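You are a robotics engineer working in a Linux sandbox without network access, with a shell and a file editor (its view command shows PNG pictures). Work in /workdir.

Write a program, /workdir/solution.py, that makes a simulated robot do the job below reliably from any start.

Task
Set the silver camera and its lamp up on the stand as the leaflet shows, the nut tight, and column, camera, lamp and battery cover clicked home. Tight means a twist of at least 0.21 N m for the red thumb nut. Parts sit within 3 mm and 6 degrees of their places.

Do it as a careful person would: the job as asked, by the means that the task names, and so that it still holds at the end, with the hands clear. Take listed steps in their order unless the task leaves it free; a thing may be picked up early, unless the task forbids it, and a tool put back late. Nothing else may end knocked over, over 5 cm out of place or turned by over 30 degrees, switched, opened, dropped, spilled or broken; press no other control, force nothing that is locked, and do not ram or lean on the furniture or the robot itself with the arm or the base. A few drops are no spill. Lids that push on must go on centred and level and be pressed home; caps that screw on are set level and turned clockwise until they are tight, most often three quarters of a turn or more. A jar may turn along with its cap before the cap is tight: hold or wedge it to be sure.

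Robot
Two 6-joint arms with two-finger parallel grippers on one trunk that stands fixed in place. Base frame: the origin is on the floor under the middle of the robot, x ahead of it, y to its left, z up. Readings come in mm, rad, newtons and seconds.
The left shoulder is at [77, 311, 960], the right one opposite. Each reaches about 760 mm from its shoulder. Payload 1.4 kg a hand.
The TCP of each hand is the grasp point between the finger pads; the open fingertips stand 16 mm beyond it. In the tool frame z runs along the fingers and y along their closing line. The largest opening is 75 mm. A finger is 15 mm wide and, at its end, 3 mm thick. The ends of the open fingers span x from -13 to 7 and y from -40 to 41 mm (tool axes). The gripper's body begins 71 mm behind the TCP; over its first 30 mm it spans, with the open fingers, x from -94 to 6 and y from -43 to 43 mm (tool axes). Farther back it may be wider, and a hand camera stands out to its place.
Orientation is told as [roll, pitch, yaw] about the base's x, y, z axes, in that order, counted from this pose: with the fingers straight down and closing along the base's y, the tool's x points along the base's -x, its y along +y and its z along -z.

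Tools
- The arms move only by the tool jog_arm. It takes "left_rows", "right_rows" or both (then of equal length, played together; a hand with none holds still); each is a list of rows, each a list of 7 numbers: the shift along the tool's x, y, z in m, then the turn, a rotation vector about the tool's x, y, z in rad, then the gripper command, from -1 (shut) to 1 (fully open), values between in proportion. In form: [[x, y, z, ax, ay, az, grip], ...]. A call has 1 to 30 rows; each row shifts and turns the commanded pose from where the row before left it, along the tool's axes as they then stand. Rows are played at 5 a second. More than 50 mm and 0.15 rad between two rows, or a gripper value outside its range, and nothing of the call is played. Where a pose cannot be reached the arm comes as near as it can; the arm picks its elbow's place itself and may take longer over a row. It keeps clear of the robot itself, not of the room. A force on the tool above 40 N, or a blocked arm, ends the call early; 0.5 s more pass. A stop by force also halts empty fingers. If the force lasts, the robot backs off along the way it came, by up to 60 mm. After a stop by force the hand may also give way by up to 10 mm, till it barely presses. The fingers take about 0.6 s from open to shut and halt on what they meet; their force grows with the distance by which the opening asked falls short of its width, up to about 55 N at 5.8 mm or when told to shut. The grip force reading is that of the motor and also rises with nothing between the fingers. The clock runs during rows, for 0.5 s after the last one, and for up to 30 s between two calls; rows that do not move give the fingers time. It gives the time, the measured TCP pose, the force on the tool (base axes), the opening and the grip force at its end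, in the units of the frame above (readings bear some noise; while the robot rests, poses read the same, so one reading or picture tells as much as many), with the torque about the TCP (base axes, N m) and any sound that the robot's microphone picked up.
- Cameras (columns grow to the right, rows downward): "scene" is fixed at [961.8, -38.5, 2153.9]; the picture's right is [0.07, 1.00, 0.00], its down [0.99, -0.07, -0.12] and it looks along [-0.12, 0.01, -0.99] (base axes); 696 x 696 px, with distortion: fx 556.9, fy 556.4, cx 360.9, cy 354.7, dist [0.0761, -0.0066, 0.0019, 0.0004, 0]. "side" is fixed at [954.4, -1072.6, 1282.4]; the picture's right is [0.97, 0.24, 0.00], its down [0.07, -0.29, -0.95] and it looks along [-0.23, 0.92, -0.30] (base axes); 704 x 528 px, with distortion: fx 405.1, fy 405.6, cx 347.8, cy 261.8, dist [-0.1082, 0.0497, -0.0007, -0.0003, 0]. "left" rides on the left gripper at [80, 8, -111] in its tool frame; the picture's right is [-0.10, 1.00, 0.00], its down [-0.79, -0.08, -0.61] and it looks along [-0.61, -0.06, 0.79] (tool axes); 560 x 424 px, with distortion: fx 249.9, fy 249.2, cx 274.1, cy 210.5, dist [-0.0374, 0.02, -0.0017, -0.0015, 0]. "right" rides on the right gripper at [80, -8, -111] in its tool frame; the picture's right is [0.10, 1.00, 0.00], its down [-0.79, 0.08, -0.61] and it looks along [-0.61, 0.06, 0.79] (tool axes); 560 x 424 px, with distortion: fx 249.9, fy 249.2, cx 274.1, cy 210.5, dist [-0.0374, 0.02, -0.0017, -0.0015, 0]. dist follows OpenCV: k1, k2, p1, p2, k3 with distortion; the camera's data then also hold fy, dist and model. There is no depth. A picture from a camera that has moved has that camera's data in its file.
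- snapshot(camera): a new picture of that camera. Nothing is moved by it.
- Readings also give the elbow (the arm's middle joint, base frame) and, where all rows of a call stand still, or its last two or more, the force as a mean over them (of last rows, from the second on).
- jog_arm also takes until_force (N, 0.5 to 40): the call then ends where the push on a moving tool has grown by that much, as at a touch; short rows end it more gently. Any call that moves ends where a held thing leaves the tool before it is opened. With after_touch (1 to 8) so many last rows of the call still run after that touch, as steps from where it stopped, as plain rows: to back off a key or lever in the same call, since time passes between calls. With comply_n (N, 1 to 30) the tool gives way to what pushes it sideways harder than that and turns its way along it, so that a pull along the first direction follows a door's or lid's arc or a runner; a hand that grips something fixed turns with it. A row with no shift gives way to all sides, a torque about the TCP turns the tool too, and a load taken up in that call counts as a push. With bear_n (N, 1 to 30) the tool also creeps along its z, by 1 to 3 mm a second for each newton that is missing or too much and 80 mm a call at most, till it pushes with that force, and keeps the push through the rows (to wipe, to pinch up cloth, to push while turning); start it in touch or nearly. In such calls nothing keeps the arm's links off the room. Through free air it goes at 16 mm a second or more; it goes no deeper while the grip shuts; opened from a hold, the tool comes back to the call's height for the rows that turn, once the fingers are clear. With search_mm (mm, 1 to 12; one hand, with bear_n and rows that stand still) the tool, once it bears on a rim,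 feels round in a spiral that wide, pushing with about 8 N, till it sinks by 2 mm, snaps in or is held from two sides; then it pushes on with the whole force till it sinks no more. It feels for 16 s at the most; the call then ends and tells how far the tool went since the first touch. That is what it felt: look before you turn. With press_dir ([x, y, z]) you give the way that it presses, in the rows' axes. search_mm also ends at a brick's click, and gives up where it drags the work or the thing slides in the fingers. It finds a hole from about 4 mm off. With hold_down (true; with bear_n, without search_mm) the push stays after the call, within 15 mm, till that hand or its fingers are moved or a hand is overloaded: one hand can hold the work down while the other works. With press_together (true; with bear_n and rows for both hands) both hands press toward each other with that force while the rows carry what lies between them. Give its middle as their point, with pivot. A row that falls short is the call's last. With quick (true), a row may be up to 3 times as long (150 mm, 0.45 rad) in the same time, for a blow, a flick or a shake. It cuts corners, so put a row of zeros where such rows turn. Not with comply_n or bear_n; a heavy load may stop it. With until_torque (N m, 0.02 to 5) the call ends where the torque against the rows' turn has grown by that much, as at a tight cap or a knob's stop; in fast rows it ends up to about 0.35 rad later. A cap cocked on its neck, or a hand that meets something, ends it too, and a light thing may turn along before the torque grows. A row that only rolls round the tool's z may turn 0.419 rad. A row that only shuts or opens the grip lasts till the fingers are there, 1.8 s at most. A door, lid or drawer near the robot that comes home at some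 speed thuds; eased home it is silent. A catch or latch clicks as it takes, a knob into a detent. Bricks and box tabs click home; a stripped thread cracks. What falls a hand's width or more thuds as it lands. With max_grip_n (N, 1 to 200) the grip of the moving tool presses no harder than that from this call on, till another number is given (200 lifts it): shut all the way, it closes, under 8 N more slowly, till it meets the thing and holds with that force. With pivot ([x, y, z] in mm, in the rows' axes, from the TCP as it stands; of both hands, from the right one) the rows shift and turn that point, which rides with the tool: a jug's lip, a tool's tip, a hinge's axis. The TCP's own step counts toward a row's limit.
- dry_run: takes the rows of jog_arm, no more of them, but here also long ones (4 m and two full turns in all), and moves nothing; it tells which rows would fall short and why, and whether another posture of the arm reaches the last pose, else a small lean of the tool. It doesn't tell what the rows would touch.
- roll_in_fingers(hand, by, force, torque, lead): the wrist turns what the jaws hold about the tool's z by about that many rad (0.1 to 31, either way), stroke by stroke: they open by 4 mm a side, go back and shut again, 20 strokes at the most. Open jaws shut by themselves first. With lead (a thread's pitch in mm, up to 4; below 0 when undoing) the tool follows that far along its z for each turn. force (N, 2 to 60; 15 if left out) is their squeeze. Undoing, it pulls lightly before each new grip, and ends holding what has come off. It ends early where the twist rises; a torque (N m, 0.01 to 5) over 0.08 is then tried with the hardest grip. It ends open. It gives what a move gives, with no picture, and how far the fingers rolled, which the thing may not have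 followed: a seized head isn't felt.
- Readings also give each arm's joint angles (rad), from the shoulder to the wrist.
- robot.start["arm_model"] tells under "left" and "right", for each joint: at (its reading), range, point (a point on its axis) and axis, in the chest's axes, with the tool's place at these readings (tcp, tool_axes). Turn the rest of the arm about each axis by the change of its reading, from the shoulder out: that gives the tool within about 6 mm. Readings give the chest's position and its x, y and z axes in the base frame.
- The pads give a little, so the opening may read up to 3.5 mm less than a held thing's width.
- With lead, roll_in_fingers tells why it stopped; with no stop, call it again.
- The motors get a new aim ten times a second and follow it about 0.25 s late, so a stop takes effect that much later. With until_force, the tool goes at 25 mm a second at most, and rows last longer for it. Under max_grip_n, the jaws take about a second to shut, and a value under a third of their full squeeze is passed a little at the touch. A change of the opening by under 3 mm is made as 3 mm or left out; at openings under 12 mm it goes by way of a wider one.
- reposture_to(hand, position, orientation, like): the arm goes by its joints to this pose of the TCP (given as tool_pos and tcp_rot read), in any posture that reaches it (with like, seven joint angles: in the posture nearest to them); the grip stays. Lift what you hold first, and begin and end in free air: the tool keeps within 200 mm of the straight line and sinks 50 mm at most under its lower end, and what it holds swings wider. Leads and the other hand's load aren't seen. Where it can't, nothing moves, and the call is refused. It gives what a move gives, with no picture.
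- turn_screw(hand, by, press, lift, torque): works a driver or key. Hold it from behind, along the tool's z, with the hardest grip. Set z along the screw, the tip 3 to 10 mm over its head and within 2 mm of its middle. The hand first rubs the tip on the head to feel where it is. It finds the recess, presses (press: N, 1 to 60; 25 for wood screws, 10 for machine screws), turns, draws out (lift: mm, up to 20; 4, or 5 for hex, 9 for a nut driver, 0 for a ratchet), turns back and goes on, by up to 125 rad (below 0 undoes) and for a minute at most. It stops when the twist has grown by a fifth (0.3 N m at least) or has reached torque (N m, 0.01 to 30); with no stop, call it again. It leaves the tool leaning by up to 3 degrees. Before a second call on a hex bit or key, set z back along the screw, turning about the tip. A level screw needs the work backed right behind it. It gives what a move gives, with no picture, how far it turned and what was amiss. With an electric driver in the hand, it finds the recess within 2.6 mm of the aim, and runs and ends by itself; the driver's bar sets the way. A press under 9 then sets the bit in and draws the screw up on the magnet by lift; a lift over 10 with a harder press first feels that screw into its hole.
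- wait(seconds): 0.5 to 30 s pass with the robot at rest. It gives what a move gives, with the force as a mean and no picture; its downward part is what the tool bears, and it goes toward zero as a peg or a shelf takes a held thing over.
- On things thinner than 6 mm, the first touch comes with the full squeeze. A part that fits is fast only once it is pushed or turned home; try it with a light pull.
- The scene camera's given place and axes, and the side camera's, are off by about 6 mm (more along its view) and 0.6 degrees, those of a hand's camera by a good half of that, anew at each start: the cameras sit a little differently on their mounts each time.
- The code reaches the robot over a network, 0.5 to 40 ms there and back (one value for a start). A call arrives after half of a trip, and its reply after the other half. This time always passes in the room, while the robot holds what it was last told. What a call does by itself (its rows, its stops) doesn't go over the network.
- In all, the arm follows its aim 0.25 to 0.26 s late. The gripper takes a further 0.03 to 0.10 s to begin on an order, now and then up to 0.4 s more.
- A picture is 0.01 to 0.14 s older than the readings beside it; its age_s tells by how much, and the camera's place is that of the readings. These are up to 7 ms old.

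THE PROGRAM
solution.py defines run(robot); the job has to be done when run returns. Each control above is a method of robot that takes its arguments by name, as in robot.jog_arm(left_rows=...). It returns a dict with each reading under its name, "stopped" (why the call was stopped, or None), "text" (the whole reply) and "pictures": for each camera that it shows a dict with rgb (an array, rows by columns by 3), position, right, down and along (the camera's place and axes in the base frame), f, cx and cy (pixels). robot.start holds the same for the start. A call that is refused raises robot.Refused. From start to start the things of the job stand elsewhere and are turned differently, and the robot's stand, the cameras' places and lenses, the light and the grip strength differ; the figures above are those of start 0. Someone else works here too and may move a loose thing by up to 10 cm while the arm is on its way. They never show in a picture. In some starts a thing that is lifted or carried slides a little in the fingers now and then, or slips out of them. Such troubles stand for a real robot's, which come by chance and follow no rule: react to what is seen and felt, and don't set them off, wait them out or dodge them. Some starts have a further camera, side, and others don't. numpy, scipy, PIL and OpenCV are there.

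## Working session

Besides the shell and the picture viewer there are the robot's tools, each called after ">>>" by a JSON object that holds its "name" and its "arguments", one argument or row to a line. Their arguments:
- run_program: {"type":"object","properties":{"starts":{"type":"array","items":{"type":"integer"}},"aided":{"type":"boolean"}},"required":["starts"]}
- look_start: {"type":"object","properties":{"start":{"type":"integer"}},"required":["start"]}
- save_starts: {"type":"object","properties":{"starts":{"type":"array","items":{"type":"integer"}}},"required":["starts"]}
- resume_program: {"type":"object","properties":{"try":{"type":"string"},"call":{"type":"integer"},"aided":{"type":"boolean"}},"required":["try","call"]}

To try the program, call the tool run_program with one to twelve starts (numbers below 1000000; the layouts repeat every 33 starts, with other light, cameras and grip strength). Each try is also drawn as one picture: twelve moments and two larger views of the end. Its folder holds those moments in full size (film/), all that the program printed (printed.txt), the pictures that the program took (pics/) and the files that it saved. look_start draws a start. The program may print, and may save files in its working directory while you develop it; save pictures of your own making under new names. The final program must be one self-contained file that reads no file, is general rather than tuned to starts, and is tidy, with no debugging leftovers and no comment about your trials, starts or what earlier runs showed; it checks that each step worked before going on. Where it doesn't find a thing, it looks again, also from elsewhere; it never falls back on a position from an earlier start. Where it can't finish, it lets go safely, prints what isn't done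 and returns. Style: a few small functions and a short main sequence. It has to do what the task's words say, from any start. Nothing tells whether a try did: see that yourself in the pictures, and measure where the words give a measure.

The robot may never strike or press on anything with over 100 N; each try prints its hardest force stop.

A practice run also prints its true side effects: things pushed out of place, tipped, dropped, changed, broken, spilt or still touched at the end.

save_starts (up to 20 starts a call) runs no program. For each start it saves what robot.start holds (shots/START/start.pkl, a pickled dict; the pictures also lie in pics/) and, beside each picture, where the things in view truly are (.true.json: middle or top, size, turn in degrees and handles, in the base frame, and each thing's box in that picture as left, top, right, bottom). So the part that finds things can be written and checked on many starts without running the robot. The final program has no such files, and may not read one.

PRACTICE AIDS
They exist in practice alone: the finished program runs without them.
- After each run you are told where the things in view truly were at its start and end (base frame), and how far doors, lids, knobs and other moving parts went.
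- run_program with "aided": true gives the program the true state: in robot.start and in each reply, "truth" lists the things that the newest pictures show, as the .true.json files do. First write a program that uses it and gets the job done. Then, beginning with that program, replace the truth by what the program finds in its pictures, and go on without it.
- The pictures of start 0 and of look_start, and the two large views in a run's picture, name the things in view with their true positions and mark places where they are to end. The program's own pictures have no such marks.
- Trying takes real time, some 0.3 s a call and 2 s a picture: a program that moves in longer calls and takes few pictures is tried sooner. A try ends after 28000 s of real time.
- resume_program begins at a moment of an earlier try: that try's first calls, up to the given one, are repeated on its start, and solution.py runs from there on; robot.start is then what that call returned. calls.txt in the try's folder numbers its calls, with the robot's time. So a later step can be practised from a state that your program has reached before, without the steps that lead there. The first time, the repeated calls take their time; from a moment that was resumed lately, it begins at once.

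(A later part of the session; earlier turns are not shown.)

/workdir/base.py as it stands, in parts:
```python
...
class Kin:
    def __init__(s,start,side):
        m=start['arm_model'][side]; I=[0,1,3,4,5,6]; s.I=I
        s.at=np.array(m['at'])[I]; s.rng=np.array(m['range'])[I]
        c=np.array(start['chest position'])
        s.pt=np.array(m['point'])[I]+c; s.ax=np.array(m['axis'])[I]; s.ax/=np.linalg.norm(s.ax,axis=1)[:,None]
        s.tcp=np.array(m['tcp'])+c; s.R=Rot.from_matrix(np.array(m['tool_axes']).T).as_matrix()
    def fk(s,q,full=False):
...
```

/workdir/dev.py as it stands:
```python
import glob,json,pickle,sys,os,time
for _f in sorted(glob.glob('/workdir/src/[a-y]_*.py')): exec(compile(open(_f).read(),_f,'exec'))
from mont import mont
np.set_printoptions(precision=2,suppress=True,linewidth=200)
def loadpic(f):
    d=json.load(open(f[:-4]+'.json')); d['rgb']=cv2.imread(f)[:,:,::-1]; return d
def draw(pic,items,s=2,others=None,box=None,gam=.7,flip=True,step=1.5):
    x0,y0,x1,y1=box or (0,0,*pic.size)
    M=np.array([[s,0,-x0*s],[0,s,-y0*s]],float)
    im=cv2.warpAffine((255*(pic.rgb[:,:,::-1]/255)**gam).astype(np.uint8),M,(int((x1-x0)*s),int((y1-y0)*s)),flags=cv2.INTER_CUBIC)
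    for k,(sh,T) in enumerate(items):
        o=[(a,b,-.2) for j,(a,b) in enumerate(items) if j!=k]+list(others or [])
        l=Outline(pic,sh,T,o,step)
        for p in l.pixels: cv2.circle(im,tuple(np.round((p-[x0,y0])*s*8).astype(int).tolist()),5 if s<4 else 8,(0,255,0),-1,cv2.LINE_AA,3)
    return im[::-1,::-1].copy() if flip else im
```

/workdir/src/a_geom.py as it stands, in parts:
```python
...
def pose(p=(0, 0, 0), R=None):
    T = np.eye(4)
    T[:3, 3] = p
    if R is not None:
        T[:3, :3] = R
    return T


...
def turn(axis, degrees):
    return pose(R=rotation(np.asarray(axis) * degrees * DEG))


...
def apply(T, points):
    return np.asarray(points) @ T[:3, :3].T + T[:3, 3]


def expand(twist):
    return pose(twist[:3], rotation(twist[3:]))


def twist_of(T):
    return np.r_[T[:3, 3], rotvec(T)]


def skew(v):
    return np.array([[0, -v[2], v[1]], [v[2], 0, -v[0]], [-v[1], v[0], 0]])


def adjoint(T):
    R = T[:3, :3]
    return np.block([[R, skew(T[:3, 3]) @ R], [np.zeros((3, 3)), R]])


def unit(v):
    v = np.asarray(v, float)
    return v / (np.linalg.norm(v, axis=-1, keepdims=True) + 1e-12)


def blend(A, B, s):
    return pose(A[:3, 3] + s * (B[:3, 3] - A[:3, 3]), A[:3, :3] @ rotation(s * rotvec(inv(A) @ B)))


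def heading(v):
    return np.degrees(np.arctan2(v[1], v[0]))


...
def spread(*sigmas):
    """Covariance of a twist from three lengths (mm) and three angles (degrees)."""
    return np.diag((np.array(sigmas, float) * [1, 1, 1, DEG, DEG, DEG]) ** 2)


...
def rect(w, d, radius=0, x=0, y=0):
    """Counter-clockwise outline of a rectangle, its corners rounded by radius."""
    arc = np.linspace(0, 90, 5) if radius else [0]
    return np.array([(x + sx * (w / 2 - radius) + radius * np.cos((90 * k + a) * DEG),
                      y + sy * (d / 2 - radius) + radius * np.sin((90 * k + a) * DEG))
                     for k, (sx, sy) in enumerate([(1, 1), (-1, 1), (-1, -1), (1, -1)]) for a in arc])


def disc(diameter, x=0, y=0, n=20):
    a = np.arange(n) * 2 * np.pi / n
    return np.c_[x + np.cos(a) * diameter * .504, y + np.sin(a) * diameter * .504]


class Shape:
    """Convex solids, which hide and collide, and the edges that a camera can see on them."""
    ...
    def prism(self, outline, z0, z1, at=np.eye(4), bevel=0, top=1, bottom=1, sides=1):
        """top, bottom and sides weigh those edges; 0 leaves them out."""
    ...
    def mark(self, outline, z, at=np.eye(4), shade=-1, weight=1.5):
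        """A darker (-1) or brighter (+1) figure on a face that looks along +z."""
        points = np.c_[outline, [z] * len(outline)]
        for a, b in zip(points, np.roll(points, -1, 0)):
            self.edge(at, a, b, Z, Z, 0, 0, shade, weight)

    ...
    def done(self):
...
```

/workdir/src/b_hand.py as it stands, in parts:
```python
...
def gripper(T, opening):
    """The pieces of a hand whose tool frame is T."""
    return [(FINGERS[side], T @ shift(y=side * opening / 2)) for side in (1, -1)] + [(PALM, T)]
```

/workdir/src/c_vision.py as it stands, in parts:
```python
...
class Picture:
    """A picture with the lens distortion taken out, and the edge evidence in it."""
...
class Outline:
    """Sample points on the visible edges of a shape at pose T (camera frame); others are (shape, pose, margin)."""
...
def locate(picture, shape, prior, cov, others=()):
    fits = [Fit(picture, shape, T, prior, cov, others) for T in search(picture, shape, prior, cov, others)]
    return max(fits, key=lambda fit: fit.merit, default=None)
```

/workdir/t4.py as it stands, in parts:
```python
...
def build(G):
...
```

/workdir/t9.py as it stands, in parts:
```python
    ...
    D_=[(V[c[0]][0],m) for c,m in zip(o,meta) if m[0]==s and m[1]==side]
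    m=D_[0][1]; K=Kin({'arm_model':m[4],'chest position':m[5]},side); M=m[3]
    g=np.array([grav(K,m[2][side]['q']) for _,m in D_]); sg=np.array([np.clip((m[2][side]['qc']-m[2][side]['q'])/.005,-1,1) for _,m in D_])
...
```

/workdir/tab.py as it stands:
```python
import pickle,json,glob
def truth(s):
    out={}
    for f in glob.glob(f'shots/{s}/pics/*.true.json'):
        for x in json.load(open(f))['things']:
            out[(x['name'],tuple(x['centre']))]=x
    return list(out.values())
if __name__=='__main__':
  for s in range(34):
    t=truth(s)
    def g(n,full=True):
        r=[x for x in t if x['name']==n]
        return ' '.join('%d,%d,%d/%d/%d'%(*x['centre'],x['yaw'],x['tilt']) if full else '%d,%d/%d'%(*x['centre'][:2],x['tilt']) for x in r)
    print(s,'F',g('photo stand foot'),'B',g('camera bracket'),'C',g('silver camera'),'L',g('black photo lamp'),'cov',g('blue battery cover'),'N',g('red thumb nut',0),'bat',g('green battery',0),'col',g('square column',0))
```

View /workdir/v/a.png

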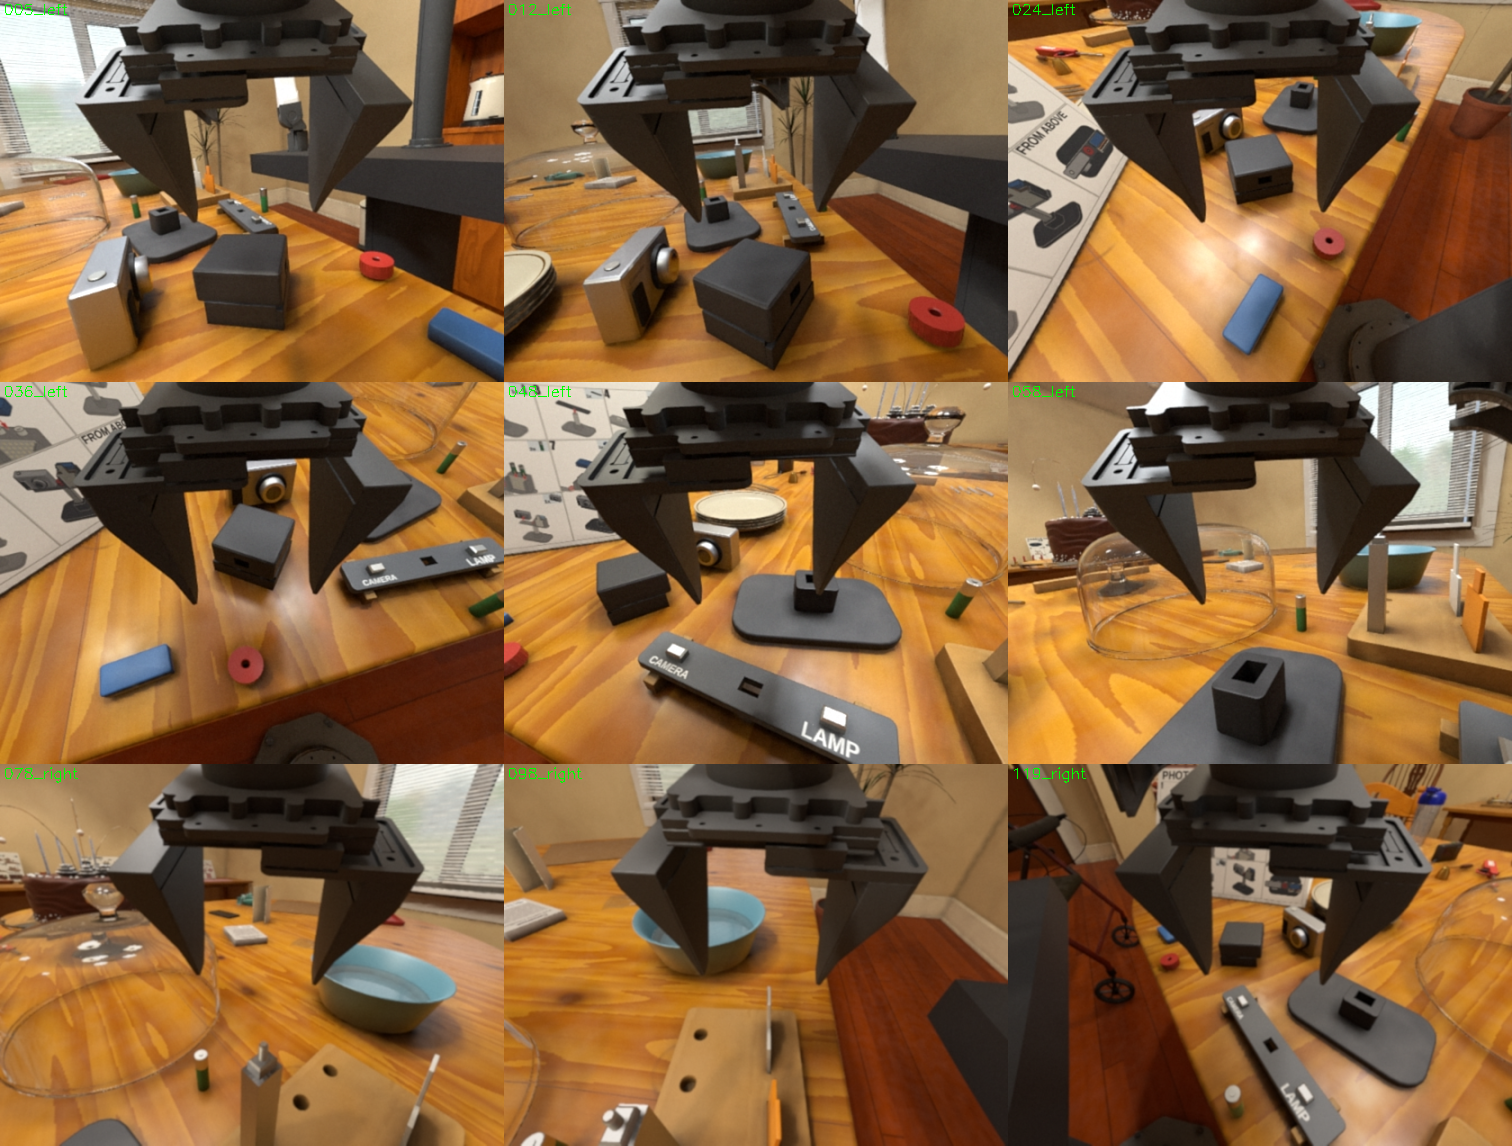

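```bash
cd /workdir; cat t5.py t2.py; head -12 runs/009_start3/calls.txt | cut -c1-250; python3 -c "
import pickle
s=pickle.load(open('shots/0/start.pkl','rb')); print(s['text'][:1500]); print({k:(v if k!='rgb' else v.shape) for k,v in s['pictures']['left'].items()}); print(s['left_tool_pos'],s['left_tcp_rot'])
import tab
for t in tab.truth(3): print(t)" | cut -c1-330
```

```text
from ba import *; exec(open('shapes0.py').read()); from tab import truth
def mountfit(p,side,w):
    sh=Shape()
    for s,T in gripper(np.eye(4),w)[:2]: sh.add(s,T)
    sh.done(); sh.solids=[]; a=adjoint(MOUNT[side]); f=locate(p,sh,inv(MOUNT[side]),a@MOUNT_SPREAD@a.T); return inv(f.T)
def setup(runs):
  S=shapes(G); V={}; obs=[]; meta=[]
  for run,s in runs:
    items=[]
    for i,t in enumerate(truth(s)):
        if t['name'] in NAMES:
            n=NAMES[t['name']]; T=truepose(t,S); k=f'{s}{n}{i}'
            tl=3 if n in('filter','diffuser') else 1 if n in ('column','camera') else .1
            a=adjoint(inv(T)@pose(t['centre'])); V[k]=[T,T,a@spread(.35,.35,.2,tl,tl,.4)@a.T]; items.append((n,k))
    M={side:mountfit(Picture(pickle.load(open(f'shots/{s}/start.pkl','rb'))['pictures'][side]),side,75) for side in MOUNT}
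    sh=Shape()
    for n,k in items: sh.add(S[n],V[k][0])
    sh.done()
    rec,am,ch=recs(run)
    for r in rec:
        if r['tag'] in('hand',) or r['tag']=='grip' and r[r['cam']]['w']<70: continue
        side=r['cam']; p=Picture(loadpic(r['f'])); occ=[(a,b,2) for a,b in gripper(inv(M[side]),r[side]['w'])]
        C=p.told@inv(MOUNT[side])@M[side]; a=adjoint(C@shift(0,80,-50)); cov=a@spread(4,4,4,2,2,2)@a.T
        C0=C
        for sc in (1,.1):
            f=locate(p,sh,inv(C),cov*sc,occ); C=inv(f.T)
        print(r['f'][-20:],round(f.quality,2),end='; ')
        p.maps={}; V[r['f']]=[C,C0,spread(20,20,20,10,10,10)]; obs.append((p,r['f'],items,occ)); meta.append((s,side,r,M[side],am,ch))
  return V,obs,meta
if __name__=='__main__':
  V,obs,meta=setup([(f'009_start{s}',s) for s in (1,3,5)])
  pickle.dump((V,[o[1:] for o in obs],meta),open('ba0.pkl','wb'))
from dev import *
def recs(run):
    rec,am,ch=pickle.load(open(f'runs/{run}/rec.pkl','rb'))
    fs=sorted(glob.glob(f'runs/{run}/pics/*.png')); fs=[f for f in fs if '/000_' not in f]
    assert len(fs)==len(rec)
    for r,f in zip(rec,fs): r['f']=f
    return rec,am,ch
def grid(pic,box,s,gam=.5,step=20):
    im=draw(pic,[],s,box=box,gam=gam,flip=False)
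    for x in range(box[0],box[2],step):
        cv2.putText(im,str(x),(int((x-box[0])*s),10),0,.4,(255,255,0))
        for y in range(box[1],box[3],step): cv2.drawMarker(im,(int((x-box[0])*s),int((y-box[1])*s)),(255,255,0),0,5)
    for y in range(box[1],box[3],step): cv2.putText(im,str(y),(0,int((y-box[1])*s)),0,.4,(255,255,0))
    return im
if __name__=='__main__':
    rec,am,ch=recs('009_start3')
    g=[r for r in rec if r['tag']=='grip' and r['cam']=='right']; print([r['right']['w'] for r in g])
    mont([grid(Picture(loadpic(g[k]['f'])),b,2.8) for k,b in ((4,(80,160,460,424)),(2,(140,160,420,424)))],2)
1 4.0 s jog_arm
2 6.8 s jog_arm
3 11.4 s jog_arm
4 11.4 s snapshot
5 13.3 s jog_arm
6 13.3 s snapshot
7 14.8 s jog_arm
8 14.8 s snapshot
9 16.9 s jog_arm
10 17.0 s snapshot
11 19.2 s jog_arm
12 19.2 s snapshot
time_s: 0.0
left_tool_pos: [260.2, 462.2, 976.2]
left_tcp_rot: [0.002, 0.019, 0.014]
left_wrist_force: [-0.3, 0.7, 0.0]
left_wrist_torque: [-0.01, 0.03, -0.04]
left_gripper_width: 75.0
left_finger_force: 0.2
left_joint angles: [-0.581, 0.096, 0.0, 1.744, 1.319, 1.583, -0.567]
left_elbow: [97.8, 324.9, 1223.0]
right_tool_pos: [307.3, -123.9, 977.2]
right_tcp_rot: [0.014, 0.005, 0.018]
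right_wrist_force: [0.0, -0.4, 0.5]
right_wrist_torque: [-0.01, 0.01, -0.01]
right_gripper_width: 75.0
right_finger_force: 0.0
right_joint angles: [0.539, 0.26, 0.0, 1.541, 1.337, 1.557, 0.522]
right_elbow: [136.0, -255.0, 1214.9]
chest position: [-0.0, 0.1, 960.1]
chest axes: [[1.0, 0.0, 0.0], [0.0, 1.0, 0.0], [0.0, 0.0, 1.0]]
{'position': array([ 181.4,  468.9, 1088.3]), 'right': array([ 0.0831,  0.9966, -0.0016]), 'down': array([ 0.8005, -0.0658,  0.5958]), 'along': array([ 0.5936, -0.0507, -0.8031]), 'f': 249.9, 'cx': 274.1, 'cy': 210.5, 'fy': 249.2, 'dist': array([-0.0374,  0.02  , -0.0017, -0.0015,  0.    ]), 'model': 'radial', 'age_s': 0.117, 'r
[260.2, 462.2, 976.2] [0.002, 0.019, 0.014]
{'name': 'photo stand foot', 'centre': [473.0, -109.0, 782.0], 'size': [180.0, 110.0, 45.0], 'yaw': -75.0, 'tilt': 0, 'foot_top_z': [760.0, 805.0], 'box': [157, 190, 265, 250]}
{'name': 'camera bracket', 'centre': [349.0, -84.0, 782.0], 'size': [200.0, 36.0, 17.0], 'yaw': -93.0, 'tilt': 0, 'foot_top_z': [774.0, 791.0], 'box': [130, 152, 276, 182]}
{'name': 'green battery', 'centre': [287.0, -112.0, 785.0], 'size': [14.0, 14.0, 50.0], 'yaw': 62.0, 'tilt': 0, 'foot_top_z': [760.0, 810.0], 'box': [153, 117, 178, 142]}
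{'name': 'green battery', 'centre': [521.0, -266.0, 785.0], 'size': [14.0, 14.0, 50.0], 'yaw': -113.0, 'tilt': 0, 'foot_top_z': [760.0, 810.0], 'box': [126, 244, 145, 269]}
{'name': 'amber filter', 'centre': [348.0, -289.0, 807.0], 'size': [64.0, 3.0, 83.0], 'yaw': -85.0, 'tilt': 2, 'foot_top_z': [766.0, 849.0], 'box': [23, 176, 88, 209]}
{'name': 'white diffuser', 'centre': [358.0, -379.0, 816.0], 'size': [64.0, 3.0, 100.0], 'yaw': -85.0, 'tilt': 2, 'foot_top_z': [766.0, 866.0], 'box': [-18, 184, 35, 220]}
{'name': 'square column', 'centre': [428.0, -268.0, 831.0], 'size': [22.0, 16.0, 130.0], 'yaw': -85.0, 'tilt': 0, 'foot_top_z': [766.0, 896.0], 'box': [63, 214, 118, 278]}
{'name': 'red thumb nut', 'centre': [298.0, 138.0, 768.0], 'size': [30.0, 30.0, 17.0], 'yaw': 57.0, 'tilt': 0, 'foot_top_z': [760.0, 777.0], 'box': [355, 100, 383, 129]}
{'name': 'silver camera', 'centre': [520.0, 62.0, 790.0], 'size': [96.0, 44.0, 60.0], 'yaw': -90.0, 'tilt': 0, 'foot_top_z': [760.0, 820.0], 'box': [282, 233, 341, 270]}
{'name': 'black photo lamp', 'centre': [418.0, 98.0, 784.0], 'size': [73.0, 48.0, 70.0], 'yaw': 52.0, 'tilt': 90, 'foot_top_z': [760.0, 808.0], 'box': [302, 164, 369, 232]}
{'name': 'blue battery cover', 'centre': [320.0, 231.0, 766.0], 'size': [58.0, 26.0, 13.0], 'yaw': -85.0, 'tilt': 0, 'foot_top_z': [760.0, 773.0], 'box': [412, 108, 467, 139]}
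{'name': 'bracket rest', 'centre': [349.0, -84.0, 767.0], 'size': [172.0, 52.0, 14.0], 'yaw': -93.0, 'tilt': 0, 'foot_top_z': [760.0, 774.0], 'box': [139, 142, 267, 183]}
{'name': 'camera parts holder', 'centre': [387.0, -331.0, 771.0], 'size': [190.0, 140.0, 22.0], 'yaw': -85.0, 'tilt': 0, 'foot_top_z': [760.0, 782.0], 'box': [-19, 147, 139, 239]}
{'name': 'glass cake dome', 'centre': [720.0, -230.0, 862.0], 'size': [300.0, 292.0, 204.0], 'yaw': 0.0, 'tilt': 0, 'foot_top_z': [760.0, 964.0], 'handles': [[720.0, -230.0, 950.0]], 'box': [103, 269, 252, 401]}
{'name': 'blue washing bowl', 'centre': [490.0, -580.0, 801.0], 'size': [220.0, 214.0, 82.0], 'yaw': 0.0, 'tilt': 0, 'foot_top_z': [760.0, 842.0], 'box': [-19, 224, 31, 311]}
```

```bash
cd /workdir; cat > src/d_parts.py <<'EOF'
# ---------------------------------------------------------------- the parts (origin bottom centre, z up, front -y)

TABLE = 760
FRONT, BACK, UNDER = turn(X, 90), turn(X, -90) @ turn(Z, 180), turn(X, 180)


def foot_shape(s):
    s.prism(rect(180, 110, 29.4), 0, 13, bevel=3.8, bottom=.4)
    s.prism(rect(44, 35.7, 4.6), 13, 45, bottom=.5)
    s.mark(rect(22.6, 16.6), 45)


def column_shape(s):
    s.prism(rect(22, 16), 0, 110.2)
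    s.prism(rect(16.1, 11.2), 110.2, 117, bevel=.5)
    s.prism(disc(5.6), 117, 130)


def bracket_shape(s):
    s.prism(rect(200, 36, 6), 0, 9.1, bevel=1.6)
    s.mark(rect(16.6, 11.6), 9.1)
    for x in (-68, 60):
        s.prism(rect(16, 10, 0, x), 9.1, 15.6, top=.5, bottom=.5, sides=.5)
        s.mark(rect(13.2, 7.2, 0, x), 17, shade=1)


def nut_shape(s):
    s.prism(disc(29.8), 0, 17.3)
    s.mark(disc(7.5), 17.3)


def lamp_shape(s):
    s.prism(rect(69.8, 29, 0, 0, .4), 0, 70, bevel=3.9)
    for side in (-1, 1):
        s.mark(disc(16.6, 15 * side), 70)
        s.prism(rect(3.5, 20.5, 0, 34.7 * side, -22.9), 0, 62)
        s.prism(rect(5, 2.5, 0, 30.5 * side, -31.9), 4.3, 60, top=0, bottom=0, sides=.3)
    s.prism(rect(66, 19, 0, 0, -23.6), 0, 4.3, sides=0, top=.3)
    s.mark(rect(16.8, 10.9), 0, UNDER)


def camera_shape(s):
    s.prism(rect(96.5, 31.4), 0, 57.7, bevel=5.8)
    s.mark(rect(62.4, 44, 0, -10.1, 28.8), 15.3, BACK)
    s.prism(disc(43.9, 11.7, 27.3), 15.7, 19.8, FRONT)
    s.prism(disc(32.7, 11.7, 27.3), 19.8, 28.7, FRONT)
    s.mark(rect(17.2, 10.8), 0, UNDER)
    s.mark(rect(15.7, 32.4, 0, -35.7, 23.3), 16.2, FRONT)
    s.prism(disc(10.2, -33), 57.7, 60, top=.5, bottom=.5)


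def cover_shape(s):
    s.prism(rect(58.3, 26.2, 3.5), 0, 13.6, bevel=2.5)


def battery_shape(s):
    s.prism(disc(13.8), 0, 48.3)


def filter_shape(s, top=83):
    s.prism(rect(64, 3), 0, 63.4)
    s.prism(rect(21.1, 3), 63.4, top, bottom=0)


def diffuser_shape(s):
    filter_shape(s, 100)


def holder_shape(s):
    s.prism(rect(190, 140, 8), 0, 22, bevel=1.3, bottom=.5)
    for x in (0, 55):
        s.mark(disc(16.3, x, 45), 22)


def make(build):
    shape = Shape()
    build(shape)
    return shape.done()


SHAPES = {build.__name__[:-6]: make(build) for build in (
    foot_shape, column_shape, bracket_shape, nut_shape, lamp_shape, camera_shape, cover_shape, battery_shape,
    filter_shape, diffuser_shape, holder_shape)}
EOF
cat > src/e_chain.py <<'EOF'
# ---------------------------------------------------------------- kinematics

def spin(axis, angles):
    """Rotation matrices about one axis."""
    K = skew(axis)
    return np.eye(3) + np.sin(angles)[..., None, None] * K + (1 - np.cos(angles))[..., None, None] * (K @ K)


def wrap(a):
    return (a + np.pi) % (2 * np.pi) - np.pi


def swing(a, b, axis):
    """The angle that turns a into b about the axis."""
    return np.arctan2((np.cross(a, b) * axis).sum(-1), (a * b).sum(-1) - (a * axis).sum(-1) * (b * axis).sum(-1))


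class Chain:
    """One arm's six joints: a turn of the base, three pitches in one plane, the wrist's yaw and its roll."""
    USED = [0, 1, 3, 4, 5, 6]

    def __init__(self, start, side):
        model = start['arm_model'][side]
        chest = pose(start['chest position'], Rotation.from_matrix(np.transpose(start['chest axes'])).as_matrix())
        self.rest, self.range, points, axes = (np.array(model[k], float)[self.USED] for k in ('at', 'range', 'point', 'axis'))
        self.points, self.axes = apply(chest, points), unit(axes) @ chest[:3, :3].T
        self.tool = chest @ pose(model['tcp'], Rotation.from_matrix(np.transpose(model['tool_axes'])).as_matrix())
        self.wrist = self.points[4] + self.axes[4] * ((self.points[5] - self.points[4]) @ self.axes[4])

    def links(self, q):
        """How each link has moved from the model's rest, for any number of postures."""
        q = np.asarray(q) - self.rest
        out = np.zeros(q.shape + (4, 4))
        out[..., 3, 3] = 1
        for j in range(6):
            R = out[..., j, :3, :3] = spin(self.axes[j], q[..., j])
            out[..., j, :3, 3] = self.points[j] - R @ self.points[j]
            if j:
                out[..., j, :, :] = out[..., j - 1, :, :] @ out[..., j, :, :]
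        return out

    def forward(self, q):
        return self.links(q)[..., 5, :, :] @ self.tool

    def joints(self, q):
        """A point on each joint's axis, and the axis."""
        links = self.links(q)
        return ((links[..., :3, :3] @ self.points[..., None])[..., 0] + links[..., :3, 3],
                (links[..., :3, :3] @ self.axes[..., None])[..., 0])

    def jacobian(self, q):
        """The tool's twist, in its own axes, for a turn of each joint."""
        (points, axes), T = self.joints(q), self.forward(q)
        return np.c_[np.cross(axes, T[:3, 3] - points) @ T[:3, :3], axes @ T[:3, :3]].T

    def solve(self, T):
        """The postures that give the tool poses T, and how many radians they keep from any limit."""
        (p0, p1, p2, p3, _, _), (a0, pitch, _, _, a4, a5) = self.points, self.axes
        motion = T @ inv(self.tool)
        wrist = motion[..., :3, :3] @ self.wrist + motion[..., :3, 3] - p0
        base = swing(np.cross(pitch, Z), wrist, a0)
        back = spin(a0, -base)
        R, wrist = back @ motion[..., :3, :3], (back @ wrist[..., None])[..., 0] + p0
        roll_axis = R @ a5
        yaw_axis = unit(np.cross(pitch, roll_axis)) * np.sign(np.cross(pitch, a5) @ a4)
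        total = swing(a4, yaw_axis, pitch)
        pitched = spin(pitch, total)
        R = np.swapaxes(pitched, -1, -2) @ R
        yaw = swing(a5, R @ a5, a4)
        roll = swing(pitch, spin(a4, -yaw) @ R @ pitch, a5)
        reach = wrist - pitched @ (self.wrist - p3) - p1
        upper, fore = np.linalg.norm(p2 - p1), np.linalg.norm(p3 - p2)
        cosine = ((reach ** 2).sum(-1) - upper ** 2 - fore ** 2) / (2 * upper * fore)
        bend, bend_at_rest = np.arccos(np.clip(cosine, -1, 1)), swing(p2 - p1, p3 - p2, pitch)
        elbow = np.sign(bend_at_rest) * bend - bend_at_rest
        shoulder = swing(p2 - p1 + spin(pitch, elbow) @ (p3 - p2), reach, pitch)
        q = self.rest + np.stack([base, shoulder, elbow, total - shoulder - elbow, yaw, roll], -1)
        q = wrap(q - self.range.mean(1)) + self.range.mean(1)
        slack = np.minimum(q - self.range[:, 0], self.range[:, 1] - q).min(-1)
        return q, np.minimum(slack, .5 * (bend - .25) - (cosine - 1).clip(min=0))

    def weight(self, q):
        """Roughly the torque (N m) of the arm's own weight on each joint."""
        points, axes = self.joints(q)
        hand = apply(self.forward(q), [-44, 0, -100])
        places = np.array([(points[1] + points[2]) / 2, points[2], (points[2] + points[3]) / 2, points[3], points[4], hand])
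        carried = (np.array([1, 1, 2, 2, 3, 5]) >= np.arange(6)[:, None]) * [.6, .9, .5, .45, .45, .75]
        return (np.cross(places - points[:, None], -Z * .00981) @ axes[..., None] * carried[..., None]).sum((1, 2))
EOF
export OPENBLAS_NUM_THREADS=1; python3 - <<'EOF'
from dev import *
for s in (0,3,7):
  st=pickle.load(open(f'shots/{s}/start.pkl','rb'))
  for side in ('left','right'):
    c=Chain(st,side); rng=np.random.default_rng(0)
    q=c.rest+rng.uniform(-.7,.7,(10000,6)); t=time.time(); T=c.forward(q); t1=time.time(); q2,sl=c.solve(T); t2=time.time()
    e=np.linalg.norm((c.forward(q2)-T)[:,:3,3],axis=1); ok=sl>0
    print(side,ok.mean(),np.percentile(abs(q2-q).max(1)[ok],[50,90,99])*1000,np.percentile(e[ok],[50,99,100]),t1-t,t2-t1,c.solve(T[0])[0].shape,c.weight(c.rest))
print(pickle.load(open('shots/0/start.pkl','rb'))['pictures']['left'].keys())
EOF
```

```text
left 0.646 [0.1  0.18 0.3 ] [0.02 0.05 0.05] 0.02259206771850586 0.015304327011108398 (6,) [ 0.    5.68  4.85  0.15 -0.01  0.  ]
right 0.6321 [0.05 0.08 0.15] [0.01 0.02 0.02] 0.01338958740234375 0.013127803802490234 (6,) [ 0.    7.11  4.88  0.18  0.01 -0.  ]
left 0.605 [0.1  0.24 0.4 ] [0.02 0.04 0.04] 0.014551162719726562 0.01339864730834961 (6,) [ 0.    8.02  4.88  0.19 -0.   -0.  ]
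right 0.6328 [0.18 0.29 0.56] [0.05 0.06 0.06] 0.013170242309570312 0.013326168060302734 (6,) [ 0.    7.03  4.88  0.18  0.01 -0.  ]
left 0.6151 [0.14 0.3  0.5 ] [0.04 0.04 0.05] 0.013735532760620117 0.013577699661254883 (6,) [ 0.    7.82  4.88  0.18 -0.   -0.  ]
right 0.5108 [0.06 0.12 0.41] [0.02 0.02 0.02] 0.013648271560668945 0.013488054275512695 (6,) [ 0.    6.26  4.79  0.17  0.01 -0.  ]
dict_keys(['position', 'right', 'down', 'along', 'f', 'cx', 'cy', 'fy', 'dist', 'model', 'age_s', 'rgb'])
```

```bash
cd /workdir; cat > src/f_belief.py <<'EOF'
# ---------------------------------------------------------------- what is believed of every pose (a Kalman filter)

class Belief:
    """The joint uncertainty of all frames; each frame owns a slot of the state and takes its corrections."""
    SIZE = 200

    def __init__(self):
        self.P, self.frames, self.used = np.zeros((self.SIZE, self.SIZE)), [], 0

    def allot(self, frame, cov):
        slot = slice(self.used, self.used + len(cov))
        self.P[slot, slot], self.used = cov, slot.stop
        self.frames.append(frame)
        return slot

    def relative(self, a, b):
        """The pose of b seen from a (None is the room), its dependence on the state, and its covariance."""
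        T, H = b.place(), b.jacobian()
        if a:
            T = inv(a.place()) @ T
            H = H - adjoint(inv(T)) @ a.jacobian()
        return T, H, H @ self.P @ H.T

    def measure(self, a, b, T, info, pull=np.zeros(6), floor=np.zeros((6, 6))):
        """Take in that b, seen from a, is at T, as surely as info says but never surer than floor."""
        damp = np.linalg.inv(np.eye(6) + info @ floor)
        info, pull, step = damp @ info, damp @ pull, np.zeros(self.SIZE)
        for _ in range(2):
            now, H, cov = self.relative(a, b)
            gain = self.P @ H.T @ np.linalg.inv(np.eye(6) + info @ cov)
            change = gain @ (pull + info @ (H @ step - twist_of(inv(T) @ now))) - step
            for frame in self.frames:
                frame.correct(change[frame.slot])
            step += change
        self.P = self.P - gain @ info @ H @ self.P
        self.P = (self.P + self.P.T) / 2


class Frame:
    """A pose that rides on a parent frame, or stands in the room."""

    def __init__(self, belief, parent, T, cov):
        self.belief, self.parent, self.T = belief, parent, T
        self.slot = belief.allot(self, cov)

    def place(self):
        return self.parent.place() @ self.T if self.parent else self.T

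    def jacobian(self):
        J = adjoint(inv(self.T)) @ self.parent.jacobian() if self.parent else np.zeros((6, Belief.SIZE))
        J[:, self.slot] += np.eye(6)
        return J

    def correct(self, step):
        self.T = self.T @ expand(step)

    def loosen(self, cov):
        self.belief.P[self.slot, self.slot] += cov

    def reset(self, parent, T, cov):
        self.parent, self.T = parent, T
        self.belief.P[self.slot, :] = self.belief.P[:, self.slot] = 0
        self.loosen(cov)

    def attach(self, parent):
        """Ride on another frame from now on, staying in place."""
        self.T, H, _ = self.belief.relative(parent, self)
        change = np.eye(Belief.SIZE)
        change[self.slot] = H
        self.belief.P, self.parent = change @ self.belief.P @ change.T, parent

    def rides_on(self, frame):
        return self is frame or bool(self.parent) and self.parent.rides_on(frame)
EOF
cat > src/g_arm.py <<'EOF'
# ---------------------------------------------------------------- the arms

LAG = np.array([.009, .025, .017, .018, .014, .015])
WOBBLE = np.array([.1, .08, .1, .15, .15, .2]) * DEG
FINGERS_DOWN = turn(Y, 180)


class Arm(Frame):
    """A hand's true tool frame. Its state holds, for each joint, the reading's offset, sag, play and wobble."""

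    def __init__(self, robot, belief, side):
        self.robot, self.side, self.chain = robot, side, Chain(robot.start, side)
        base = adjoint(pose(-self.chain.points[0]))
        base = Frame(belief, None, np.eye(4), np.linalg.inv(base) @ spread(2, 2, 2, .4, .4, .4) @ np.linalg.inv(base).T)
        sigma = np.array([[2] * 6, [0, .1, .15, .3, .3, 0], [.08, .05, .05, .07, .07, .1], WOBBLE / DEG]) * DEG
        super().__init__(belief, base, None, np.diag(sigma.ravel() ** 2))
        self.errors = np.array([[0] * 6, [0, -.05, -.2, -.4, -.4, 0], [-.17, -.06, -.03, -.07, -.07, -.05], [0] * 6]) * DEG
        self.camera = Frame(belief, self, MOUNT[side], MOUNT_SPREAD)
        self.q = self.aim = self.chain.solve(self.told(robot.start))[0]
        self.grip, self.held = 1, None
        self.read(robot.start)

    def told(self, reply):
        return pose(reply[self.side + '_tool_pos'], Rotation.from_euler('xyz', reply[self.side + '_tcp_rot']).as_matrix()) @ FINGERS_DOWN

    def read(self, reply):
        """Take in the readings of a reply."""
        q = self.chain.solve(self.told(reply))[0]
        fade = np.exp(-abs(q - self.q) / .1 - abs(q - self.q).max() / .4)
        wobble = np.arange(self.slot.stop - 6, self.slot.stop)
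        self.belief.P[wobble] *= fade[:, None]
        self.belief.P[:, wobble] *= fade
        self.belief.P[wobble, wobble] += (1 - fade ** 2) * WOBBLE ** 2
        self.errors[3] *= fade
        self.q, self.opening = q, reply[self.side + '_gripper_width']
        self.squeeze = reply[self.side + '_finger_force']
        self.wrench = np.r_[reply[self.side + '_wrist_force'], reply[self.side + '_wrist_torque']]
        self.causes = np.array([np.ones(6), self.chain.weight(q), np.clip((self.aim - q) / .005, -1, 1), np.ones(6)])
        self.correct(np.zeros(24))

    def correct(self, step):
        self.errors += step.reshape(4, 6)
        self.angles = self.q + (self.errors * self.causes).sum(0)
        self.T = self.chain.forward(self.angles)
        self.J = np.hstack(self.chain.jacobian(self.angles) * self.causes[:, None])

    def jacobian(self):
        J = adjoint(inv(self.T)) @ self.parent.jacobian()
        J[:, self.slot] += self.J
        return J

    def solve(self, T):
        """The readings at which the tool would truly be at T, and their distance from the limits."""
        q, slack = self.chain.solve(inv(self.parent.T) @ T)
        q = q - (self.angles - self.q)
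        return q, np.minimum(slack, np.minimum(q - self.chain.range[:, 0], self.chain.range[:, 1] - q).min(-1))

    def pose_at(self, q):
        return self.parent.T @ self.chain.forward(q + self.angles - self.q)

    def rows(self, aims):
        poses = self.chain.forward(np.vstack([self.aim, aims]))
        return [[*map(float, twist_of(inv(a) @ b) * [.001, .001, .001, 1, 1, 1]), float(self.grip)] for a, b in zip(poses, poses[1:])]

    def command(self, aims, hold=1, **options):
        """Play joint aims as rows, splitting those that are too long."""
        fine, last = [], self.aim
        for aim in aims:
            step = twist_of(inv(self.chain.forward(last)) @ self.chain.forward(aim))
            count = int(max(np.linalg.norm(step[:3]) / 44, np.linalg.norm(step[3:]) / .13)) + 1
            fine += list(np.linspace(last, aim, count + 1)[1:])
            last = aim
        fine += [last] * hold
        for i in range(0, len(fine), 30):
            reply = self.robot.jog_arm(**{self.side + '_rows': self.rows(fine[i:i + 30])}, **options)
            self.aim = fine[i:i + 30][-1]
            self.read(reply)
            if reply['stopped'] or 'reach' in reply['text']:
                log('STOP', reply['stopped'], reply['text'][:300])
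                break
        return reply

    def follow(self, postures, extra=0, **options):
        """Go through postures, each aim leading by what the joint's friction will hold back."""
        aims, last, lead = [], self.q, np.clip(self.aim - self.q, -LAG, LAG)
        for q in postures:
            lead = np.clip(lead + 6 * (q - last), -LAG, LAG)
            aims.append(q + lead + extra)
            last = q
        return self.command(aims, **options)

    def line(self, T, step=25, **options):
        start = self.place()
        way = twist_of(inv(start) @ T)
        count = int(max(np.linalg.norm(way[:3]), 220 * np.linalg.norm(way[3:])) / step) + 1
        return self.follow(self.solve(np.array([blend(start, T, s) for s in np.linspace(0, 1, count + 1)[1:]]))[0], **options)

    def set_grip(self, opening, **options):
        self.grip = np.clip(opening / 37.5 - 1, -1, 1)
        return self.command([self.aim], hold=3, **options)
EOF
cat > src/h_world.py <<'EOF'
# ---------------------------------------------------------------- the bench as the robot knows it

ON_TABLE = spread(1, 1, .1, .05, .05, 1)
FIT_FLOOR = spread(.12, .12, .12, .1, .1, .1)


class Part(Frame):
    def __init__(self, belief, name, T, cov):
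        super().__init__(belief, None, T, cov)
        self.name, self.shape = name, SHAPES[name]


class Bench:
    def __init__(self, robot):
        self.robot, self.belief, self.parts = robot, Belief(), []
        self.arms = self.left, self.right = [Arm(robot, self.belief, side) for side in ('left', 'right')]
        for arm in self.arms:
            self.fit_mount(arm, Picture(robot.start['pictures'][arm.side]))

    def fit_mount(self, arm, picture):
        """Find how the hand camera sits, from the outline of the fingers."""
        fingers = Shape()
        for shape, T in gripper(np.eye(4), arm.opening)[:2]:
            fingers.add(shape, T)
        fingers.done().solids = []
        prior, _, cov = self.belief.relative(arm.camera, arm)
        fit = locate(picture, fingers, prior, cov)
        if fit and fit.quality > .2:
            self.belief.measure(arm.camera, arm, fit.T, fit.info, fit.pull, FIT_FLOOR)

    def occluders(self, camera, but):
        view = inv(camera.place())
        hands = [(shape, view @ T, 1.5 if camera.rides_on(arm) else 5) for arm in self.arms
                 for shape, T in gripper(arm.place(), arm.opening)]
        return hands + [(p.shape, view @ p.place(), -.1 if p.parent in but or any(b.parent is p for b in but) else 1)
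                        for p in self.parts if p not in but]

    def snapshot(self, arm):
        reply = self.robot.snapshot(camera=arm.side)
        for each in self.arms:
            each.read(reply)
        return Picture(reply['pictures'][arm.side])

    def fit_part(self, picture, camera, part):
        prior, _, cov = self.belief.relative(camera, part)
        fit = locate(picture, part.shape, prior, cov + 2 * FIT_FLOOR, self.occluders(camera, [part]))
        good = bool(fit) and fit.quality > .28 and fit.amount > 15 and fit.surprise < 6
        if fit and fit.amount: log('   fit', part.name, good, 'q %.2f n %d s %.1f' % (fit.quality, fit.amount, fit.surprise), twist_of(inv(prior) @ fit.T) / [1, 1, 1, DEG, DEG, DEG])
        if good:
            self.belief.measure(camera, part, fit.T, fit.info, fit.pull, FIT_FLOOR)
        return fit if good else None

    def fit_group(self, picture, camera):
        """Find the camera's rough place from all standing parts at once."""
        standing = [p for p in self.parts if not any(p.rides_on(arm) for arm in self.arms)]
        view = inv(camera.place())
        sizes = [len(Outline(picture, p.shape, view @ p.place(), self.occluders(camera, [p]))) for p in standing]
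        if sum(sizes) < 100:
            return
        anchor, group = standing[np.argmax(sizes)], Shape()
        for p, size in zip(standing, sizes):
            if size:
                group.add(p.shape, inv(anchor.place()) @ p.place())
        prior, _, cov = self.belief.relative(camera, anchor)
        fit = locate(picture, group.done(), prior, cov, self.occluders(camera, standing))
        log('   group', anchor.name, 'q %.2f n %d s %.1f' % (fit.quality, fit.amount, fit.surprise), twist_of(inv(prior) @ fit.T) / [1, 1, 1, DEG, DEG, DEG])
        if fit.quality > .2:
            self.belief.measure(camera, anchor, fit.T, fit.info, fit.pull, spread(1.5, 1.5, 1.5, .5, .5, .5))

    def look(self, arm, group=False):
        picture = self.snapshot(arm)
        if group:
            self.fit_group(picture, arm.camera)
        view = inv(arm.camera.place())
        sizes = {p: len(Outline(picture, p.shape, view @ p.place(), self.occluders(arm.camera, [p]))) for p in self.parts}
        fits = {p: self.fit_part(picture, arm.camera, p) for p in sorted(self.parts, key=sizes.get, reverse=True) if sizes[p] > 20}
        debug_picture(self, picture, arm.camera)
        return fits
EOF
cat > devrun.py <<'EOF'
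# development harness: executed inside solution.py's namespace
import glob,sys,pickle,time,json,os
for _f in sorted(glob.glob('/workdir/src/[a-y]_*.py')): exec(compile(open(_f).read(),_f,'exec'))
np.set_printoptions(precision=2,suppress=True,linewidth=220)
_LOG=open('log.txt','w',buffering=1)
def log(*a): print(*a,file=_LOG)
_N=[0]
def debug_picture(bench,pic,camera,s=2):
    _N[0]+=1; view=inv(camera.place())
    im=cv2.resize((255*(pic.rgb[:,:,::-1]/255)**.7).astype(np.uint8),None,fx=s,fy=s,interpolation=cv2.INTER_CUBIC)
    for p in bench.parts:
        l=Outline(pic,p.shape,view@p.place(),bench.occluders(camera,[p]),2.5)
        for x in l.pixels: cv2.circle(im,tuple(np.round((x*s+(s-1)/2)*8).astype(int).tolist()),5,(0,255,0),-1,cv2.LINE_AA,3)
    if camera.parent: im=im[::-1,::-1]
    cv2.imwrite('o%03d.jpg'%_N[0],im,[cv2.IMWRITE_JPEG_QUALITY,88]); log('  pic o%03d'%_N[0],'call',_CALLS[0])
_CALLS=[0]
class Spy:
    def __init__(s,r): s.r=r; s.start=r.start; s.Refused=r.Refused; s.last=r.start
    def __getattr__(s,n):
        f=getattr(s.r,n)
        def g(**k):
            d=f(**k); _CALLS[0]+=1
            if n!='dry_run':
                s.last=d
                extra=[l for l in d['text'].split('\n') if l and not l.startswith(('time_s','left_','right_','chest'))]
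                if extra and n!='snapshot': log('  [%d]'%_CALLS[0],n,d['stopped'],extra)
            return d
        return g
NAMES={'photo stand foot':'foot','camera bracket':'bracket','green battery':'battery','amber filter':'filter','white diffuser':'diffuser','square column':'column','red thumb nut':'nut','silver camera':'camera','black photo lamp':'lamp','blue battery cover':'cover','camera parts holder':'holder'}
def truepose(t):
    n=NAMES[t['name']]; T=pose(t['centre'])@turn(Z,t['yaw'])@turn(X,t['tilt'] if t['tilt']>80 else 0)
    return T@pose(-SHAPES[n].middle)
def truth_of(s):
    out={}
    for f in glob.glob(f'/workdir/shots/{s}/pics/*.true.json'):
        for x in json.load(open(f))['things']: out[(x['name'],tuple(x['centre']))]=x
    return list(out.values())
def start_no(): return int(os.getcwd().split('start')[-1].split('_')[0])
def from_truth(bench):
    P={}
    for t in truth_of(start_no()%33):
        if t['name'] in NAMES:
            n=NAMES[t['name']]; T=truepose(t); tl=3 if n in('filter','diffuser') else 1 if n in('column','camera') else .05
            a=adjoint(inv(T)@pose(t['centre']))
            p=Part(bench.belief,n,T,a@spread(1,1,.2,tl,tl,1)@a.T); bench.parts.append(p); P[n if n not in P else n+'2']=p
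    return P
def sc(T): return twist_of(T)/[1,1,1,DEG,DEG,DEG]
def tool(p,az,tilt): return pose(p)@turn(Z,az)@turn(Y,-tilt)@FINGERS_DOWN
def view_pose(t,az,tilt,dist=170,off=22):
    T=tool([0,0,0],az,tilt); a=(37.6-off)*DEG
    return pose(np.array(t)-apply(T,np.array([80,0,-111])+dist*np.array([-np.sin(a),0,np.cos(a)])))@T
EOF
cat > solution.py <<'EOF'
exec(open('/workdir/devrun.py').read())
def run(robot):
    robot=Spy(robot); B=Bench(robot); P=from_truth(B); R=B.right; L=B.left
    data=[]
    def rec(a,tag=''):
        J=a.chain.jacobian(a.q); Rm=a.chain.forward(a.q)[:3,:3]
        tau=J.T@np.r_[Rm.T@a.wrench[:3]/1000,Rm.T@a.wrench[3:]]
        data.append((a.aim-a.q,tau)); log(tag,'lead',(a.aim-a.q)*1000,'tau',tau,'F',a.wrench)
    col=P['column']; foot=P['foot']
    az=heading(col.place()[:3,1])
    log('az',az)
    L.line(tool([300,300,1000],0,20))
    R.line(tool([330,-250,1020],0,20)); rec(R)
    R.line(view_pose(col.place()[:3,3]+[0,0,40],az,25,230)); rec(R); B.look(R,True)
    R.line(view_pose(foot.place()[:3,3]+[0,0,40],30,25,230)); rec(R); B.look(R,True)
    R.line(view_pose(col.place()[:3,3]+[0,0,80],az,35,200)); rec(R); B.look(R)
    log(R.errors/DEG)
    # friction study: slow ramps, joint by joint
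    R.line(tool([450,-150,980],20,40)); rec(R)
    out=[]
    for j in range(6):
        for sgn in (1,-1):
            q0=R.q.copy(); a=R.aim.copy(); seq=[]
            a[j]=q0[j]+sgn*LAG[j]*.6
            for k in range(12):
                R.command([a.copy()],hold=0); seq.append(((R.aim-R.q)[j]*1000,(R.q-q0)[j]*1000)); a[j]+=sgn*(.0015 if j in(0,2) else .0025)
            rec(R); log(j,sgn,np.array(seq).T)
    pickle.dump(data,open('d.pkl','wb'))
    d=np.array(data); log('K',(d[:,0]*d[:,1]).sum(0)/(d[:,0]**2).sum(0))
EOF
```

```text
(no output)
```

>>> {"name": "run_program", "arguments": {
  "starts": [3]
}}

```text
start 3: the program crashed; ended at 7 s after 4 calls; force stops 0; side effects: none; picture: runs/011_start3/film.png
truly, at the start (base frame, mm): photo stand foot middle [473.0, -109.0, 782.0], turned -75.0 degrees; camera bracket middle [349.0, -84.0, 782.0], turned -93.0 degrees; green battery middle [287.0, -112.0, 785.0], turned 62.0 degrees; green battery middle [521.0, -266.0, 785.0], turned -113.0 degrees; amber filter middle [348.0, -289.0, 807.0], turned -85.0 degrees; white diffuser middle [358.0, -379.0, 816.0], turned -85.0 degrees; square column middle [428.0, -268.0, 831.0], turned -85.0 degrees; red thumb nut middle [298.0, 138.0, 768.0], turned 57.0 degrees; silver camera middle [520.0, 62.0, 790.0], turned -90.0 degrees; black photo lamp middle [418.0, 98.0, 784.0], turned 52.0 degrees; blue battery cover middle [320.0, 231.0, 766.0], turned -85.0 degrees; bracket rest middle [349.0, -84.0, 767.0], turned -93.0 degrees; camera parts holder middle [387.0, -331.0, 771.0], turned -85.0 degrees; glass cake dome middle [720.0, -230.0, 862.0], turned 0.0 degrees; blue washing bowl middle [490.0, -580.0, 801.0], turned 0.0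 degrees
truly, at the end (base frame, mm): photo stand foot middle [473.0, -109.0, 782.0], turned -75.0 degrees; camera bracket middle [349.0, -84.0, 782.0], turned -93.0 degrees; green battery middle [287.0, -112.0, 785.0], turned 62.0 degrees; green battery middle [521.0, -266.0, 785.0], turned -113.0 degrees; amber filter middle [348.0, -289.0, 807.0], turned -85.0 degrees; white diffuser middle [358.0, -379.0, 816.0], turned -85.0 degrees; square column middle [428.0, -268.0, 831.0], turned -85.0 degrees; red thumb nut middle [298.0, 138.0, 768.0], turned 57.0 degrees; silver camera middle [520.0, 62.0, 790.0], turned -90.0 degrees; black photo lamp middle [418.0, 98.0, 784.0], turned 52.0 degrees; blue battery cover middle [320.0, 231.0, 766.0], turned -85.0 degrees; camera parts holder middle [387.0, -331.0, 771.0], turned -85.0 degrees; bracket rest middle [349.0, -84.0, 767.0], turned -93.0 degrees; photo stand leaflet middle [558.0, 382.0, 893.0], turned -49.0 degrees; glass cake dome middle [720.0, -230.0, 862.0], turned 0.0 degrees; blue washing bowl middle [490.0, -580.0, 801.0], turned 0.0 degrees
Traceback (most recent call last):
  File "solution.py", line 14, in run
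    R.line(view_pose(col.place()[:3,3]+[0,0,40],az,25,230)); rec(R); B.look(R,True)
                                                                     ~~~~~~^^^^^^^^
  File "/workdir/src/h_world.py", line 71, in look
    picture = self.snapshot(arm)
  File "/workdir/src/h_world.py", line 41, in snapshot
    each.read(reply)
    ~~~~~~~~~^^^^^^^
  File "/workdir/src/g_arm.py", line 28, in read
    q = self.chain.solve(self.told(reply))[0]
                         ~~~~~~~~~^^^^^^^
  File "/workdir/src/g_arm.py", line 24, in told
    return pose(reply[self.side + '_tool_pos'], Rotation.from_euler('xyz', reply[self.side + '_tcp_rot']).as_matrix()) @ FINGERS_DOWN
                ~~~~~^^^^^^^^^^^^^^^^^^^^^^^^^
KeyError: 'left_tool_pos'
```

```bash
cd /workdir; python3 - <<'EOF'
import re
s=open('src/h_world.py').read()
s=s.replace("""        reply = self.robot.snapshot(camera=arm.side)
        for each in self.arms:
            each.read(reply)
        return Picture(reply['pictures'][arm.side])
""","""        picture = Picture(self.robot.snapshot(camera=arm.side)['pictures'][arm.side])
        d = sc(inv(arm.chain.forward(arm.q)) @ picture.told @ inv(arm.told_mount))
        if abs(d).max() > .25: log('   CREEP', d)
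        return picture
""")
s=s.replace("""        for arm in self.arms:
            self.fit_mount(""","""        self.left.other, self.right.other = self.right, self.left
        for arm in self.arms:
            arm.told_mount = inv(arm.told(robot.start)) @ Picture(robot.start['pictures'][arm.side]).told
            self.fit_mount(""")
open('src/h_world.py','w').write(s)
s=open('src/g_arm.py').read()
s=s.replace("""            self.read(reply)
            if reply['stopped']""","""            self.read(reply)
            self.other.read(reply)
            if reply['stopped']""")
open('src/g_arm.py','w').write(s)
EOF
```

```text
(no output)
```

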